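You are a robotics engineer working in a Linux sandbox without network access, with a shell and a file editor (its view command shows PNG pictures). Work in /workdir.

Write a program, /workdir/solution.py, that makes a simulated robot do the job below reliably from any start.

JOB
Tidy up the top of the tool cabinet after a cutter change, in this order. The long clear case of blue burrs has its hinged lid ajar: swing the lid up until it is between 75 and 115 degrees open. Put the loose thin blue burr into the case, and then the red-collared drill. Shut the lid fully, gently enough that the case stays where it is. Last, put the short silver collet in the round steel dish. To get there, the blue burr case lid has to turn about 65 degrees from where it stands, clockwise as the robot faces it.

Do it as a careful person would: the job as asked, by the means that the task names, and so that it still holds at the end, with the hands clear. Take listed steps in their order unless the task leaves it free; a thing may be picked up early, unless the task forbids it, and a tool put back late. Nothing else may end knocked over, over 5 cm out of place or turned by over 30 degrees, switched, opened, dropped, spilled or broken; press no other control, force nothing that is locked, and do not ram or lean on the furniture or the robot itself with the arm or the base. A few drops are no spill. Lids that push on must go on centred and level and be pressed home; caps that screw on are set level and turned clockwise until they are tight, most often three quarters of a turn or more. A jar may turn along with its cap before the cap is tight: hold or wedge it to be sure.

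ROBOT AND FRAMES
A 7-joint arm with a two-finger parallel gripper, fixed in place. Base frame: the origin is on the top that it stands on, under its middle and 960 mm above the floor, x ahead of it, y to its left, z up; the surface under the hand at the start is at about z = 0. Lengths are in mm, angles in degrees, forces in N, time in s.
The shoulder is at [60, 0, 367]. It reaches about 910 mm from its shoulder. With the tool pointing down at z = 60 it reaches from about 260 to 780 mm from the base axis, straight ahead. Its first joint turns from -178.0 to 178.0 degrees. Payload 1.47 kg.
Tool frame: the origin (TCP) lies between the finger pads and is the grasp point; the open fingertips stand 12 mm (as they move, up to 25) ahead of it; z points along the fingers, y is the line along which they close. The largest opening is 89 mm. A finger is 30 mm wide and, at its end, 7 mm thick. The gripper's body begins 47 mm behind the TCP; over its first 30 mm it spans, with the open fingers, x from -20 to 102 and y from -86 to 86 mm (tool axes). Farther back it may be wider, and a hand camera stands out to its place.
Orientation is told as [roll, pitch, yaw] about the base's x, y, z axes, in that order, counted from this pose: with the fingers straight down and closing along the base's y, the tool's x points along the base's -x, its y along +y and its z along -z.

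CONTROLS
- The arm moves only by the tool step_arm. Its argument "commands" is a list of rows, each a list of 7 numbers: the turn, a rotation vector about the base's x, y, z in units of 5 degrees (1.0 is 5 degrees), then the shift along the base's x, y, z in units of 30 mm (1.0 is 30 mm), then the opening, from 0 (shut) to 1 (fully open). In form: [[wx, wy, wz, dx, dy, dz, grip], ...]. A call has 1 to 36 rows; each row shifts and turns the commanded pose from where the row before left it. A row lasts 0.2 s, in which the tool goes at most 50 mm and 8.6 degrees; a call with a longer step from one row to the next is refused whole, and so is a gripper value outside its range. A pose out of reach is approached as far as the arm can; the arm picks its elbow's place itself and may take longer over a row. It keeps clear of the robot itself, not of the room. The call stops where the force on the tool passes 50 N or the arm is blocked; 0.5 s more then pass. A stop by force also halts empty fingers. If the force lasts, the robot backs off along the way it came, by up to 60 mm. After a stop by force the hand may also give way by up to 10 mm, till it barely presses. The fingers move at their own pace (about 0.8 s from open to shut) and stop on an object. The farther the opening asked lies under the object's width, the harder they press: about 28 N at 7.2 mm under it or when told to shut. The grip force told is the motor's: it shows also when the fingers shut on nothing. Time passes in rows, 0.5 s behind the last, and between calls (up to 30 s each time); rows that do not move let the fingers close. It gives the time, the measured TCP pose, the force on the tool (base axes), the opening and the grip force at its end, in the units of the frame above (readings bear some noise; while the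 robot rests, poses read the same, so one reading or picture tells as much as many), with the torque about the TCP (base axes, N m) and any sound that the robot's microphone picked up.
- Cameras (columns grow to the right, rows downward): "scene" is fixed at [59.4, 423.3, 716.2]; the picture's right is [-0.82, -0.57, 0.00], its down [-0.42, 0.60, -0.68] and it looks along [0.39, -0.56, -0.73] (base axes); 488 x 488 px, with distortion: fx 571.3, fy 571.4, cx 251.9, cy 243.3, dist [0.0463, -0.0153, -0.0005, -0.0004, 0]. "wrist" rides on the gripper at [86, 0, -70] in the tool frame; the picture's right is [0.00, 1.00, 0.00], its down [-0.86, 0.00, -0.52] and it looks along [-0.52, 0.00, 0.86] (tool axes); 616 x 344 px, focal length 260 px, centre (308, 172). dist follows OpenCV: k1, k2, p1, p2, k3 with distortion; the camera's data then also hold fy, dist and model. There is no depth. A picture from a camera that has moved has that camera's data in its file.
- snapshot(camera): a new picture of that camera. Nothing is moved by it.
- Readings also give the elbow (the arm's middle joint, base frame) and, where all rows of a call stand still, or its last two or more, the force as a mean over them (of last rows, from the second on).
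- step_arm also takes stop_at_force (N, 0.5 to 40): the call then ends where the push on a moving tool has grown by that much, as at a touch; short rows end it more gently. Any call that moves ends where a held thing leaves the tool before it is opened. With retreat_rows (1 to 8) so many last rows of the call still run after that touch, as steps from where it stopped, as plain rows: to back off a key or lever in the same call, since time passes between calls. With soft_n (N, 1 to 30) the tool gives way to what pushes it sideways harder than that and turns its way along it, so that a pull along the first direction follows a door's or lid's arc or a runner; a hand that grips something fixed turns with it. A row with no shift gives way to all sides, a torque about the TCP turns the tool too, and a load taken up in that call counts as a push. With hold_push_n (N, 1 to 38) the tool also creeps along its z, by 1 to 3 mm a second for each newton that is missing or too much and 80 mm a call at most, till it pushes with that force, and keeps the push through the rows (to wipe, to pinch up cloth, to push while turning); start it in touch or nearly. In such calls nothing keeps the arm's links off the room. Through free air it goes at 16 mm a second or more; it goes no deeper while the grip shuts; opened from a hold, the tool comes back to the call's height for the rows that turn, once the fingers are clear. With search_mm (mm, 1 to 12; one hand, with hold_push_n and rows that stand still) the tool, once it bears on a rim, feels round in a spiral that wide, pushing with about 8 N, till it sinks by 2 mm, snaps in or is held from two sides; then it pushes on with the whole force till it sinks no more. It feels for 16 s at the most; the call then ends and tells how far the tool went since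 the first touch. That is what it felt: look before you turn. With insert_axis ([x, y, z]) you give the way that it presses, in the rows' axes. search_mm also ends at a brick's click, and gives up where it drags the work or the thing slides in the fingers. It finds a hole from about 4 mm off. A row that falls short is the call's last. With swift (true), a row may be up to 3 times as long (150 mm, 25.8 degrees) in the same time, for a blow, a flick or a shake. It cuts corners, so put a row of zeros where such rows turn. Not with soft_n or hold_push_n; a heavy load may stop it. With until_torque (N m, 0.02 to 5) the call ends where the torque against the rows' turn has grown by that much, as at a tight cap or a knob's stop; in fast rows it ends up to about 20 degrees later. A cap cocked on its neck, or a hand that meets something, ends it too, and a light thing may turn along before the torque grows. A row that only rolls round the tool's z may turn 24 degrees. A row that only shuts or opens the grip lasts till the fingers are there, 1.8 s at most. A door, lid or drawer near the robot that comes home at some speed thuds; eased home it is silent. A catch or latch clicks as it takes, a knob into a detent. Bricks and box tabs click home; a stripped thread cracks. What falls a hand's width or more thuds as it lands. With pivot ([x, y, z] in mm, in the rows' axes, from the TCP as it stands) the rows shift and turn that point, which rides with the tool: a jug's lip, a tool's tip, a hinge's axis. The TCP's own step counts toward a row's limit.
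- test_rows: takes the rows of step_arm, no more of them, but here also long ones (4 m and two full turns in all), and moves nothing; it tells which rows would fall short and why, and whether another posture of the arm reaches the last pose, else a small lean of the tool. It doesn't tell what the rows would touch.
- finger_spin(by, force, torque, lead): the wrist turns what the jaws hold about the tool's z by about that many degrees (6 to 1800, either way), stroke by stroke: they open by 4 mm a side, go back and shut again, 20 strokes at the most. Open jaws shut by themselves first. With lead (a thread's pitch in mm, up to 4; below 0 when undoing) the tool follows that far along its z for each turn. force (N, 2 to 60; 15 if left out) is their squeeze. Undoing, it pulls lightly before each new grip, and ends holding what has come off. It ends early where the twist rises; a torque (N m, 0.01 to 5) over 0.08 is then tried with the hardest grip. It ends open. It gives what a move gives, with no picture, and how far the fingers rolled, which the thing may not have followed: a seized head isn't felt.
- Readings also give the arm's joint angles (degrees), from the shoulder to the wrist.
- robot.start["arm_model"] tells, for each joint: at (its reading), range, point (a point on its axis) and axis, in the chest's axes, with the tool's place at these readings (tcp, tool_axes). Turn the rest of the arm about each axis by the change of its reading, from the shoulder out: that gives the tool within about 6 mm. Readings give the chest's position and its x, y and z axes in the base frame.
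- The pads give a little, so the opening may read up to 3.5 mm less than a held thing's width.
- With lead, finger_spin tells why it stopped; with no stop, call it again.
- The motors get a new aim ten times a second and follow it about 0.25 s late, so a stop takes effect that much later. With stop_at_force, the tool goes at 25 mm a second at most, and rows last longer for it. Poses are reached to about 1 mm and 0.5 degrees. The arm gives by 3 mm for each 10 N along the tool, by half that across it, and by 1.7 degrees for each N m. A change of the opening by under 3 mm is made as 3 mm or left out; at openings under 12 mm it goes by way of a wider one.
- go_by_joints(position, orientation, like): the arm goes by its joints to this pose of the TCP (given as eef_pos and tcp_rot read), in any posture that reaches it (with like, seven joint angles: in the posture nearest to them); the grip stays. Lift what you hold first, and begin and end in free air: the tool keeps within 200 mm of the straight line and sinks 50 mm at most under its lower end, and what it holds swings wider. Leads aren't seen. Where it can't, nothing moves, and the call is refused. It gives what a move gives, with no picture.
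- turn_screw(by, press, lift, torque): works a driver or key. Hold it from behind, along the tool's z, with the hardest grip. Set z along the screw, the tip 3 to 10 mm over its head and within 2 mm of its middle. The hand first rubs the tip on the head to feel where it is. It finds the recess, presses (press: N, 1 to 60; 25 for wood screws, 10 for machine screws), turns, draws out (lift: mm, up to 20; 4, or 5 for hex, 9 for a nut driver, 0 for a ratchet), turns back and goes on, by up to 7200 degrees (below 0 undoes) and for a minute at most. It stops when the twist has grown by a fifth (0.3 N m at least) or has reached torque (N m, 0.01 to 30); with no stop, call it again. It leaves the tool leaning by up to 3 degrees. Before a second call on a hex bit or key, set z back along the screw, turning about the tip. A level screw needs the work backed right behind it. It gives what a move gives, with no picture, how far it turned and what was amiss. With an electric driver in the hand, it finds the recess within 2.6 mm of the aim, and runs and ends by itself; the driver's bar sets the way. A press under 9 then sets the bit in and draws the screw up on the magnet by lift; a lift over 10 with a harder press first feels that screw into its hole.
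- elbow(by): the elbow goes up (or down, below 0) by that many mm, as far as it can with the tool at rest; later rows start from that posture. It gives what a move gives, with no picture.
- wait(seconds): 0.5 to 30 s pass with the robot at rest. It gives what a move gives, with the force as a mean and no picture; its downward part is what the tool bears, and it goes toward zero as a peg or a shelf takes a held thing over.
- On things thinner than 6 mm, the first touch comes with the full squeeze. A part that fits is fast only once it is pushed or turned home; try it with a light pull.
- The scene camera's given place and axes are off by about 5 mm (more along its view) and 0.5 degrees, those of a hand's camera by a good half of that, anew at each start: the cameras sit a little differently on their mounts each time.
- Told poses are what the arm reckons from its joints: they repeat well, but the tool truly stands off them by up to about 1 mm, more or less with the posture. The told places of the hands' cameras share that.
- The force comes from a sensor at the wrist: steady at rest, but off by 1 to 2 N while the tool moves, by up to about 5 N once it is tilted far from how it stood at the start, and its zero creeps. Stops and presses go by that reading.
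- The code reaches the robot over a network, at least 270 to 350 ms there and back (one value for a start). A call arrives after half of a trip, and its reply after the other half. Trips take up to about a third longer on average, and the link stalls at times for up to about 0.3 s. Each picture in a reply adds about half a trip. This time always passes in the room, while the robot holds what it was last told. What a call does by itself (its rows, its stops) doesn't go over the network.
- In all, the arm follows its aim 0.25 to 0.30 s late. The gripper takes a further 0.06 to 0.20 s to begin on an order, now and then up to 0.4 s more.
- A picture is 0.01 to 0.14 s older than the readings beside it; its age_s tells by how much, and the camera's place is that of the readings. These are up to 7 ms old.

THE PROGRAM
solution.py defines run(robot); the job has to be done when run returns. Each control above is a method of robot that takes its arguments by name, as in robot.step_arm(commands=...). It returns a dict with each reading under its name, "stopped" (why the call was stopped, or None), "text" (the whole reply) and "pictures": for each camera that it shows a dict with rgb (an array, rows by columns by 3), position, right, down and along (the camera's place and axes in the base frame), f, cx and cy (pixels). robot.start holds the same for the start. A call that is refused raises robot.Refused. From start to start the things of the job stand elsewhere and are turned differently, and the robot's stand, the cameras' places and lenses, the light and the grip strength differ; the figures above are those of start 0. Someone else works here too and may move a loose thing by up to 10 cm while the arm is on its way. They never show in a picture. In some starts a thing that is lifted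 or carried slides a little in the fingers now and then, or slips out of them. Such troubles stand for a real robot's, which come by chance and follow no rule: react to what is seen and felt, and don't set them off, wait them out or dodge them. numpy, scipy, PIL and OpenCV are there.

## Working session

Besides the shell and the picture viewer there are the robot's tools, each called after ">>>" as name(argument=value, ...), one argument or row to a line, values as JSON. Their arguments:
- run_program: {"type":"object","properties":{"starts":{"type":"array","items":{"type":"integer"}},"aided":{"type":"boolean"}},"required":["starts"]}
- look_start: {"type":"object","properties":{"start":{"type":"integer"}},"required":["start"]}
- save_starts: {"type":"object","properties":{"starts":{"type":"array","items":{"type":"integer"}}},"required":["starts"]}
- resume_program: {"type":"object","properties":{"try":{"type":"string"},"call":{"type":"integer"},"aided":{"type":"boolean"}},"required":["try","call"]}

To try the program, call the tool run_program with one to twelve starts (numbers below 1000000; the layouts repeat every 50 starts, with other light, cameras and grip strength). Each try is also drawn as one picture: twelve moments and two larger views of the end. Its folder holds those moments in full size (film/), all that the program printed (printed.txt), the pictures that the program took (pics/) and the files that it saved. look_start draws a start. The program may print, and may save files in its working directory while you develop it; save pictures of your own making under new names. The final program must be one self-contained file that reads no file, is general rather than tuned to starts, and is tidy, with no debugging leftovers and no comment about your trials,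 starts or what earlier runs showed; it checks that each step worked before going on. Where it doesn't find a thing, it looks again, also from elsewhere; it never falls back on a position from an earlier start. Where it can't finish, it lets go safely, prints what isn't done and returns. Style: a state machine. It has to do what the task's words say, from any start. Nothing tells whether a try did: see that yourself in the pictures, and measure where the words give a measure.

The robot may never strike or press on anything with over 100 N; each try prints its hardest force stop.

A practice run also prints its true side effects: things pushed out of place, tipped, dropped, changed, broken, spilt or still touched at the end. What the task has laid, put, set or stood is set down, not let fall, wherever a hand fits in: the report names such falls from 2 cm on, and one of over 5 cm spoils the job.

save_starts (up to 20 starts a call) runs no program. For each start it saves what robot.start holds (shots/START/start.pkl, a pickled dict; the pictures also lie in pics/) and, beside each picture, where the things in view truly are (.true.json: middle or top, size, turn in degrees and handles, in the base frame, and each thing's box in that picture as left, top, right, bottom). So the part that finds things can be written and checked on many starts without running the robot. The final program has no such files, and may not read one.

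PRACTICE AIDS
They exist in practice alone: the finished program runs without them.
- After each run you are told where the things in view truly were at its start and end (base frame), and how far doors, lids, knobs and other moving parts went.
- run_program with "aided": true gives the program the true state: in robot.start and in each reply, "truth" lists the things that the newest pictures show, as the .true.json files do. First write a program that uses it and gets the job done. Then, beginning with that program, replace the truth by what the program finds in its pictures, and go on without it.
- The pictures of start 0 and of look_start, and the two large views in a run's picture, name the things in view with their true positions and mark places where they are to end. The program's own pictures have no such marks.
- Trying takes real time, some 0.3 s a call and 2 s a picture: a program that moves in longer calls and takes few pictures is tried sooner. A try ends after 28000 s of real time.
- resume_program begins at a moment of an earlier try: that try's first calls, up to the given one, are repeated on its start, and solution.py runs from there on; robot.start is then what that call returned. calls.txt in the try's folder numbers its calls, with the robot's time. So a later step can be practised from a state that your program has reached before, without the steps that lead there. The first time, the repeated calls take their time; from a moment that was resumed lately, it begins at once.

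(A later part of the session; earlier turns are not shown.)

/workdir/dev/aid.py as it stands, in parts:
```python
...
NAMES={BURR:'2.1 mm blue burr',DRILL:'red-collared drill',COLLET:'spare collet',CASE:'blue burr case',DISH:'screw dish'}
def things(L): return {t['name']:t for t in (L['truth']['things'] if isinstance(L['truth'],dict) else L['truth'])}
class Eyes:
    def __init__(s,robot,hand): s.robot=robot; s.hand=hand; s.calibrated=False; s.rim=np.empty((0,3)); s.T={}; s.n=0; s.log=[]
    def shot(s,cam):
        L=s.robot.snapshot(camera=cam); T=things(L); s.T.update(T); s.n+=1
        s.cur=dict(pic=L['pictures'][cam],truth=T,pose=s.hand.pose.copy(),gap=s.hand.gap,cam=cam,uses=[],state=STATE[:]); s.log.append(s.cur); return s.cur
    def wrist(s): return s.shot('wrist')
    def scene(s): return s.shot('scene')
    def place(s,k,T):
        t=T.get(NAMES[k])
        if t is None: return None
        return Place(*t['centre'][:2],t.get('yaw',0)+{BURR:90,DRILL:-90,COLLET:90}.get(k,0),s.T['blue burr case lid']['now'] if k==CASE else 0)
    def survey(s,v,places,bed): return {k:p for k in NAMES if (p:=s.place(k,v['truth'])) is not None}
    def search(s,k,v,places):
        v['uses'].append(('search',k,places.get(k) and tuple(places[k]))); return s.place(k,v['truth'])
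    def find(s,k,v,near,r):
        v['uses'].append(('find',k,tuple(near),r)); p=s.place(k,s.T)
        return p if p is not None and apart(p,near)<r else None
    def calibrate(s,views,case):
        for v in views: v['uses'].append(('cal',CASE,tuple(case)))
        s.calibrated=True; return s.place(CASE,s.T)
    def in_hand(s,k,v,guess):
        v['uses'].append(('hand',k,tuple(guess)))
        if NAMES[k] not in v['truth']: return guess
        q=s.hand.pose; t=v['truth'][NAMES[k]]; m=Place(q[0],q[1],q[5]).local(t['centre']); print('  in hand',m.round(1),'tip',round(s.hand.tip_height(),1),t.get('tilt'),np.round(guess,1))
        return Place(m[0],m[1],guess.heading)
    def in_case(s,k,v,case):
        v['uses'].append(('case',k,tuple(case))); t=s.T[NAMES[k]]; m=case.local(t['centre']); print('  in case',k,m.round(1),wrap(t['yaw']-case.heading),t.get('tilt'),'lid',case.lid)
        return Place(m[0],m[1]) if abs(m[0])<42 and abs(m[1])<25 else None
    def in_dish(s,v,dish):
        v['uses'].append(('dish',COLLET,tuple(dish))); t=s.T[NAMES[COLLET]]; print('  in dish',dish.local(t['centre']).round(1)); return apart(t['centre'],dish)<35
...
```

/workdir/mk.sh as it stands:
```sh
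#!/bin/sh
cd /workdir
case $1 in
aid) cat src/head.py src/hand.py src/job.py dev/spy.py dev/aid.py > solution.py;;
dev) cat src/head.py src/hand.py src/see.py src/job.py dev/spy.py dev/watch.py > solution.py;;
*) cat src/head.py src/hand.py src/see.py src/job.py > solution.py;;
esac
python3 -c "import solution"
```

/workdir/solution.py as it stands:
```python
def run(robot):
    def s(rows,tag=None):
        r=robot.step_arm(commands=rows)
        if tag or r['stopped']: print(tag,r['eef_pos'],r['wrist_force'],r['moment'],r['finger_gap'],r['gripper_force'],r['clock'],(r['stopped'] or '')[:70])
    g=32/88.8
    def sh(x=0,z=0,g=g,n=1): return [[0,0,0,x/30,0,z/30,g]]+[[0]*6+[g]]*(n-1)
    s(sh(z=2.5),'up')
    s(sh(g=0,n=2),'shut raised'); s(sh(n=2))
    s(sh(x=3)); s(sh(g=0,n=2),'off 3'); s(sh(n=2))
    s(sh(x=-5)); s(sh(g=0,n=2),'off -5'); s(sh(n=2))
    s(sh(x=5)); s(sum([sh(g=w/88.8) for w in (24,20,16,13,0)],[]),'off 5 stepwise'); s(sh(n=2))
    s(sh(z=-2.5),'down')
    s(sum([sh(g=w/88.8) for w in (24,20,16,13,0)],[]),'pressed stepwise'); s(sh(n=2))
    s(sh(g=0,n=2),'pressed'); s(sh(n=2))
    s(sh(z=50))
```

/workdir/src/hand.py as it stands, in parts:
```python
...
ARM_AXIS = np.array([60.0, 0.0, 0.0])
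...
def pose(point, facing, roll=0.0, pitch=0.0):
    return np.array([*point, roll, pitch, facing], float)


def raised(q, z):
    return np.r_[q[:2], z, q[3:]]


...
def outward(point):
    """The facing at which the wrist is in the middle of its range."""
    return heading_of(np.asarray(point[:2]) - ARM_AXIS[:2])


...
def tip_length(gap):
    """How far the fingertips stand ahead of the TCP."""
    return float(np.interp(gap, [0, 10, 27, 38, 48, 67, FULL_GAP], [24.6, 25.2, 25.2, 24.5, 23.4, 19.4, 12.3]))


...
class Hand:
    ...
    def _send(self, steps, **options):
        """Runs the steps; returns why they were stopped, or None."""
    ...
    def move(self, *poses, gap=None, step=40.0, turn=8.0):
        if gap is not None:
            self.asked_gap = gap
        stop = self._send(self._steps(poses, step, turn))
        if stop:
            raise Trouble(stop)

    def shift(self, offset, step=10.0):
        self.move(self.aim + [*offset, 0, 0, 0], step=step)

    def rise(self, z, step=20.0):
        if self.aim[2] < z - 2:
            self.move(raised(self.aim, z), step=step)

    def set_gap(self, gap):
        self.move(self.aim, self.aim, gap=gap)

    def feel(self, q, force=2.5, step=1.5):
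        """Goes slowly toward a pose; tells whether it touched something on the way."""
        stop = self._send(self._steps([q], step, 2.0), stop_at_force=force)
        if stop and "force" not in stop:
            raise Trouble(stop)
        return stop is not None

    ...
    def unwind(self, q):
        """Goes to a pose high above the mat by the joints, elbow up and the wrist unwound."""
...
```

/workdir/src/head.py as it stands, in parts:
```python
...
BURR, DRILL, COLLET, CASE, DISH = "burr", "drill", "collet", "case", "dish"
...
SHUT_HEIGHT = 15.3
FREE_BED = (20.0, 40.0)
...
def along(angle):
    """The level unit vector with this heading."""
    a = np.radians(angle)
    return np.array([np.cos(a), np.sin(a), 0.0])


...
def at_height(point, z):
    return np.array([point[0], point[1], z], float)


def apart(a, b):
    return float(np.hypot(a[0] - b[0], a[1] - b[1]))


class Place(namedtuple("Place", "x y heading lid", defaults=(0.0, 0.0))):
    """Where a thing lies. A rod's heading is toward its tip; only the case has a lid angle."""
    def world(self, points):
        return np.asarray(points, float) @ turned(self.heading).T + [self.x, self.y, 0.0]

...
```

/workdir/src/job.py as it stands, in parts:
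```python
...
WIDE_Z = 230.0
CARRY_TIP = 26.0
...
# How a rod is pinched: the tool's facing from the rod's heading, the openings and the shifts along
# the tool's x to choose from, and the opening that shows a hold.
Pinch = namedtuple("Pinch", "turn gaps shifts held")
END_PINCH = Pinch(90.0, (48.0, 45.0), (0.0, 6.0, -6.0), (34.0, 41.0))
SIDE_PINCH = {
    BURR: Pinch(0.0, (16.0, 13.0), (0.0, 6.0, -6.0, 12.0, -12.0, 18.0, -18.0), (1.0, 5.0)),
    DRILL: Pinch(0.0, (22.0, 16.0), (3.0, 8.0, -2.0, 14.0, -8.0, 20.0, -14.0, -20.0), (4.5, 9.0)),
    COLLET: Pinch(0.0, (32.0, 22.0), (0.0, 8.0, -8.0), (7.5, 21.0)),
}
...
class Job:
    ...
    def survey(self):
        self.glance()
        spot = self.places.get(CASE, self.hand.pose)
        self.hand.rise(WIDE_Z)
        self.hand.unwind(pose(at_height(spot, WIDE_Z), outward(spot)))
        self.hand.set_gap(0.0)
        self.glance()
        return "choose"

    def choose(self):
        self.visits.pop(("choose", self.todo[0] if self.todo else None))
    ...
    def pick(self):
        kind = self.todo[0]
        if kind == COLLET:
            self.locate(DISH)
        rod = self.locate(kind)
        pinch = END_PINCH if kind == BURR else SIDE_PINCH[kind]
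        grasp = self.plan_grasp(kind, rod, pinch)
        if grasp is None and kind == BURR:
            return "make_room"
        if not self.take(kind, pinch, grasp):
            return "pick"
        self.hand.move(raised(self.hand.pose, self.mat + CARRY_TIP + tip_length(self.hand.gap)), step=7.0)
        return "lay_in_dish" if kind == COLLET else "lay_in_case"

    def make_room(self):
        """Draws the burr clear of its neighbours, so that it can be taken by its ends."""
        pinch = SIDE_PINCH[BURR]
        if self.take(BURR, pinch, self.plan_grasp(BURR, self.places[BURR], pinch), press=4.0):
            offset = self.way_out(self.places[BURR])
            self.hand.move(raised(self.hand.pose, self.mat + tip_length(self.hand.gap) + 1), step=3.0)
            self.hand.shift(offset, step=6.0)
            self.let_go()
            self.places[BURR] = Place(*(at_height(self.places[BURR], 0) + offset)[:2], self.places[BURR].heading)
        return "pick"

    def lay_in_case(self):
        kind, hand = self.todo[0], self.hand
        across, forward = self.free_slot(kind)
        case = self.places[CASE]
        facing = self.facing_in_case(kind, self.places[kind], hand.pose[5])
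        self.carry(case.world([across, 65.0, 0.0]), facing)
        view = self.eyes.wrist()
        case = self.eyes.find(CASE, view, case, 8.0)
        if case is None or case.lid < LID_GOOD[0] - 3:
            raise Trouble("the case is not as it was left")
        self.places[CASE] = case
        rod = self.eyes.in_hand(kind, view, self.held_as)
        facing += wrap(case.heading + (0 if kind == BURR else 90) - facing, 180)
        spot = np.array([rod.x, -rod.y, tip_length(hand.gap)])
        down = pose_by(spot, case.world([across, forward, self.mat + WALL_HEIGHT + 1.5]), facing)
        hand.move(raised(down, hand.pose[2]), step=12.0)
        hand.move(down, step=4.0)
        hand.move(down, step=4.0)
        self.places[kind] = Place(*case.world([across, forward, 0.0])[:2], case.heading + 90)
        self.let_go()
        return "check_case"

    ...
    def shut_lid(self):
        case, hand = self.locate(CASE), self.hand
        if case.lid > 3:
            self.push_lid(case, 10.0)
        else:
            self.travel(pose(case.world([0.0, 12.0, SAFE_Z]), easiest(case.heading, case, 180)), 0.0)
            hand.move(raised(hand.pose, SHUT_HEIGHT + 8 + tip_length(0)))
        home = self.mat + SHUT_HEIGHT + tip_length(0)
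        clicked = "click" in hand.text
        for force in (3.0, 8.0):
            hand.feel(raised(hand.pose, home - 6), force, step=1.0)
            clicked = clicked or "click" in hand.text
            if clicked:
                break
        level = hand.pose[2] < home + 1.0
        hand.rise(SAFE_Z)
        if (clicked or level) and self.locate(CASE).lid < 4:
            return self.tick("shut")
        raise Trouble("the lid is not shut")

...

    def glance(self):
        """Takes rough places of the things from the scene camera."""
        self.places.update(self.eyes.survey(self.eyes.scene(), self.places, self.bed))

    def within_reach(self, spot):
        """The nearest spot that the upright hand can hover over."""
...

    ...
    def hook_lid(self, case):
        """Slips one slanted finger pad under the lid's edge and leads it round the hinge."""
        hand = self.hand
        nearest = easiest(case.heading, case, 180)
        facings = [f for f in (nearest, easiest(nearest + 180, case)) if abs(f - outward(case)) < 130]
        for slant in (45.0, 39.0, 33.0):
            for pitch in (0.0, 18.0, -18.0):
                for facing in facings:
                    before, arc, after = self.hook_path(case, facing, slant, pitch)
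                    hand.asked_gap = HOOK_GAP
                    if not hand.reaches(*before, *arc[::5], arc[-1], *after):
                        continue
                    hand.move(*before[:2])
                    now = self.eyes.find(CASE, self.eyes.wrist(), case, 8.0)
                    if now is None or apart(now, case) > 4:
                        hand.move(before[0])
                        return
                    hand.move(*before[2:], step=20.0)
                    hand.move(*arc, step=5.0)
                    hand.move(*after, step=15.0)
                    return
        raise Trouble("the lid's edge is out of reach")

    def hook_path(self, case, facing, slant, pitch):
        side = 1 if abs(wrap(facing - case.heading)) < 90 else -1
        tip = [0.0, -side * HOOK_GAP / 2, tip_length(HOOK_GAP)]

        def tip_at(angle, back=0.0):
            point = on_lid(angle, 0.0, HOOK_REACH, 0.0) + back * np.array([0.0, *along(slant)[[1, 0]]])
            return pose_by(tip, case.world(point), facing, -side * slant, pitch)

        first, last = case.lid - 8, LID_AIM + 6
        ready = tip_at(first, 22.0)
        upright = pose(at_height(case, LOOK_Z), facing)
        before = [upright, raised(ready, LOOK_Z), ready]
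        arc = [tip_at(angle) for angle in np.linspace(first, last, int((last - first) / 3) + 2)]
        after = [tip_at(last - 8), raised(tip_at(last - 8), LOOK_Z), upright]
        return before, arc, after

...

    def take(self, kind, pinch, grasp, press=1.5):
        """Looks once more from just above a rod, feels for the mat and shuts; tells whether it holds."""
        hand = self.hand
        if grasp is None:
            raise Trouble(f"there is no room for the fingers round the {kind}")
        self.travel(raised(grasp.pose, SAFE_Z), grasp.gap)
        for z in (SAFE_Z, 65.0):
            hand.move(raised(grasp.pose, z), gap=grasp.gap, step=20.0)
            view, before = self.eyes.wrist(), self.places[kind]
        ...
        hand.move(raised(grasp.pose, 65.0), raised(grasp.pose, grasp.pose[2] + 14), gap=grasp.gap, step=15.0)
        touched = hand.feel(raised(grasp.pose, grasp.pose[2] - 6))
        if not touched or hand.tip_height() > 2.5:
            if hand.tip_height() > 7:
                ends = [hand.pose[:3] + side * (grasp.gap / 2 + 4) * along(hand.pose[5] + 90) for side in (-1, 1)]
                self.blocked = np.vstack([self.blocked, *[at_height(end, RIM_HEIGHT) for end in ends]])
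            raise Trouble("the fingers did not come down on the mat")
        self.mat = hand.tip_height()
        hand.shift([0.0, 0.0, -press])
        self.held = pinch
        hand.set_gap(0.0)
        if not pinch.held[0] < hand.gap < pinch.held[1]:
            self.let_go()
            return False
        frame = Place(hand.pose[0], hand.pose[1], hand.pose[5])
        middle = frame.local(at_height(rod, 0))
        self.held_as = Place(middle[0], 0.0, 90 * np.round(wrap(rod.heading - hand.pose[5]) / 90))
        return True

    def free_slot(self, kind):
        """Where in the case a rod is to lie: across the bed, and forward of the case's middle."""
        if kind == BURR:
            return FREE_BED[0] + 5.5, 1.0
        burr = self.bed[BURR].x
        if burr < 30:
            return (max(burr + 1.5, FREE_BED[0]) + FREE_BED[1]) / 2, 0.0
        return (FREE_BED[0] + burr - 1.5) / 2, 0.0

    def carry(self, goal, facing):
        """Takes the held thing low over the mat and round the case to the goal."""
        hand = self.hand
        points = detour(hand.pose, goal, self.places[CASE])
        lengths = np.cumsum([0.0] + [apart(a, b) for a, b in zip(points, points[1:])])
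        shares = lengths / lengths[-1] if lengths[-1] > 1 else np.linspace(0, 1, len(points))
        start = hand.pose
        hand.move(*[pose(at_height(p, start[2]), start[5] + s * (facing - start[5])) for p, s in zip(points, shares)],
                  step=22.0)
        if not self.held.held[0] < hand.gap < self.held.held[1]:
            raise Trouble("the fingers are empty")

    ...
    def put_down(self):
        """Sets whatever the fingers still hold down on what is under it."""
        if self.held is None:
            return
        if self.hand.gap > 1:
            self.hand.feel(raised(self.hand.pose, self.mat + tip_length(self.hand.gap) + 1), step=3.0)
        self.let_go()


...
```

```bash
cd /workdir; python3 - <<'E'
s=open('src/job.py').read()
def rep(a,b,n=1):
    global s
    assert s.count(a)>=1,a
    s=s.replace(a,b)
rep('''# the tool's x to choose from, and the opening that shows a hold.
Pinch = namedtuple("Pinch", "turn gaps shifts held")
END_PINCH = Pinch(90.0, (48.0, 45.0), (0.0, 6.0, -6.0), (34.0, 41.0))''','''# the tool's x to choose from, how far the tips press on the mat, and the openings that show a hold.
Pinch = namedtuple("Pinch", "turn gaps shifts press held")
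END_PINCH = Pinch(90.0, (48.0, 45.0), (0.0, 6.0, -6.0), 0.8, (34.0, 41.0))''')
rep("18.0, -18.0), (1.0, 5.0))","18.0, -18.0), 3.5, (1.0, 5.0))")
rep("-14.0, -20.0), (4.5, 9.0))","-14.0, -20.0), -0.8, (4.5, 9.0))")
rep("-8.0), (7.5, 21.0))","-8.0), -1.2, (7.5, 21.0))")
rep("self.hand.move(raised(self.hand.pose, self.mat + CARRY_TIP","self.hand.move(raised(self.hand.aim, self.mat + CARRY_TIP")
rep("pinch), press=4.0)","pinch))")
rep('''raised(self.hand.pose, self.mat + tip_length(self.hand.gap) + 1), step=3.0)
            self.hand.shift(offset, step=6.0)''','''raised(self.hand.aim, self.mat + tip_length(self.hand.gap) + 2), step=3.0)
            self.hand.feel(self.hand.aim + [*offset, 0, 0, 0], force=5.0, step=4.0)''')
rep('''        hand.move(raised(down, hand.pose[2]), step=12.0)
        hand.move(down, step=4.0)
''','''        hand.move(raised(down, hand.aim[2]), step=12.0)
''')
rep("hand.move(raised(hand.pose, SHUT_HEIGHT","hand.move(raised(hand.aim, SHUT_HEIGHT")
rep("hand.feel(raised(hand.pose, home - 6)","hand.feel(raised(hand.aim, home - 6)")
rep("def take(self, kind, pinch, grasp, press=1.5)","def take(self, kind, pinch, grasp)")
rep('''        hand.shift([0.0, 0.0, -press])
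        self.held = pinch
        hand.set_gap(0.0)
''','''        hand.shift([0.0, 0.0, -pinch.press])
        self.held = pinch
        hand.shut()
''')
rep("start = hand.pose\n","start = hand.aim\n")
rep("self.hand.feel(raised(self.hand.pose,","self.hand.feel(raised(self.hand.aim,")
rep("LID_AIM + 6","LID_AIM + 10")
rep("+ FREE_BED[1]) / 2, 0.0","+ FREE_BED[1]) / 2, -2.0")
rep("+ burr - 1.5) / 2, 0.0","+ burr - 1.5) / 2, -2.0")
rep('''                    hand.move(*before[:2])
                    now = self.eyes.find(CASE, self.eyes.wrist(), case, 8.0)
                    if now is None or apart(now, case) > 4:
                        hand.move(before[0])
                        return
                    hand.move(*before[2:], step=20.0)
''','''                    hand.move(*before)
                    now = self.eyes.find(CASE, self.eyes.wrist(), case, 8.0)
                    if now is None or apart(now, case) > 4:
                        hand.move(*before[::-1])
                        return
''')
rep('''        self.hand.rise(WIDE_Z)
        self.hand.unwind(pose(at_height(spot, WIDE_Z), outward(spot)))
        self.hand.set_gap(0.0)
        self.glance()
        return "choose"

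    def choose''','''        self.start_over(spot)
        return "choose"

    def choose''')
rep('''        self.hand.rise(WIDE_Z)
        spot = self.within_reach(self.hand.pose)
        self.hand.unwind(pose(at_height(spot, WIDE_Z), outward(spot)))
        self.hand.set_gap(0.0)
        self.glance()
        return "choose"
''','''        self.start_over(self.hand.pose)
        return "choose"
''')
rep('''    def glance(self):''','''    def start_over(self, spot):
        """Brings the arm high up into its easiest posture, near a spot, and looks at the whole top."""
        hand = self.hand
        hand.rise(WIDE_Z)
        home = pose(at_height(ARM_AXIS + 400 * along(outward(spot)), WIDE_Z), outward(spot))
        try:
            hand.unwind(home)
        except self.robot.Refused:
            hand.move(home)
        hand.set_gap(0.0)
        self.glance()

    def glance(self):''')
open('src/job.py','w').write(s)
s=open('src/hand.py').read()
rep('''    def feel(self''','''    def shut(self):
        """Shuts the fingers; a jolt as they meet the thing is no reason to stop short."""
        self.asked_gap = 0.0
        if self._send([self.aim] * 3):
            self.set_gap(0.0)

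    def feel(self''')
open('src/hand.py','w').write(s)
s=open('dev/aid.py').read()
rep("s.log=[]\n","""s.log=[]; s.rim=rim_of(robot.start)\n""")
rep("class Eyes:","""def rim_of(L):
    t=things(L)[NAMES[BURR]]; f=Place(*t['centre'][:2],t['yaw']-180)
    return f.world([[131,y,10] for y in range(-368,70,3)]+[[x,y,10] for x in range(-300,131,3) for y in(-368,70)])
class Eyes:""")
open('dev/aid.py','w').write(s)
E
./mk.sh aid
```

```text
(no output)
```

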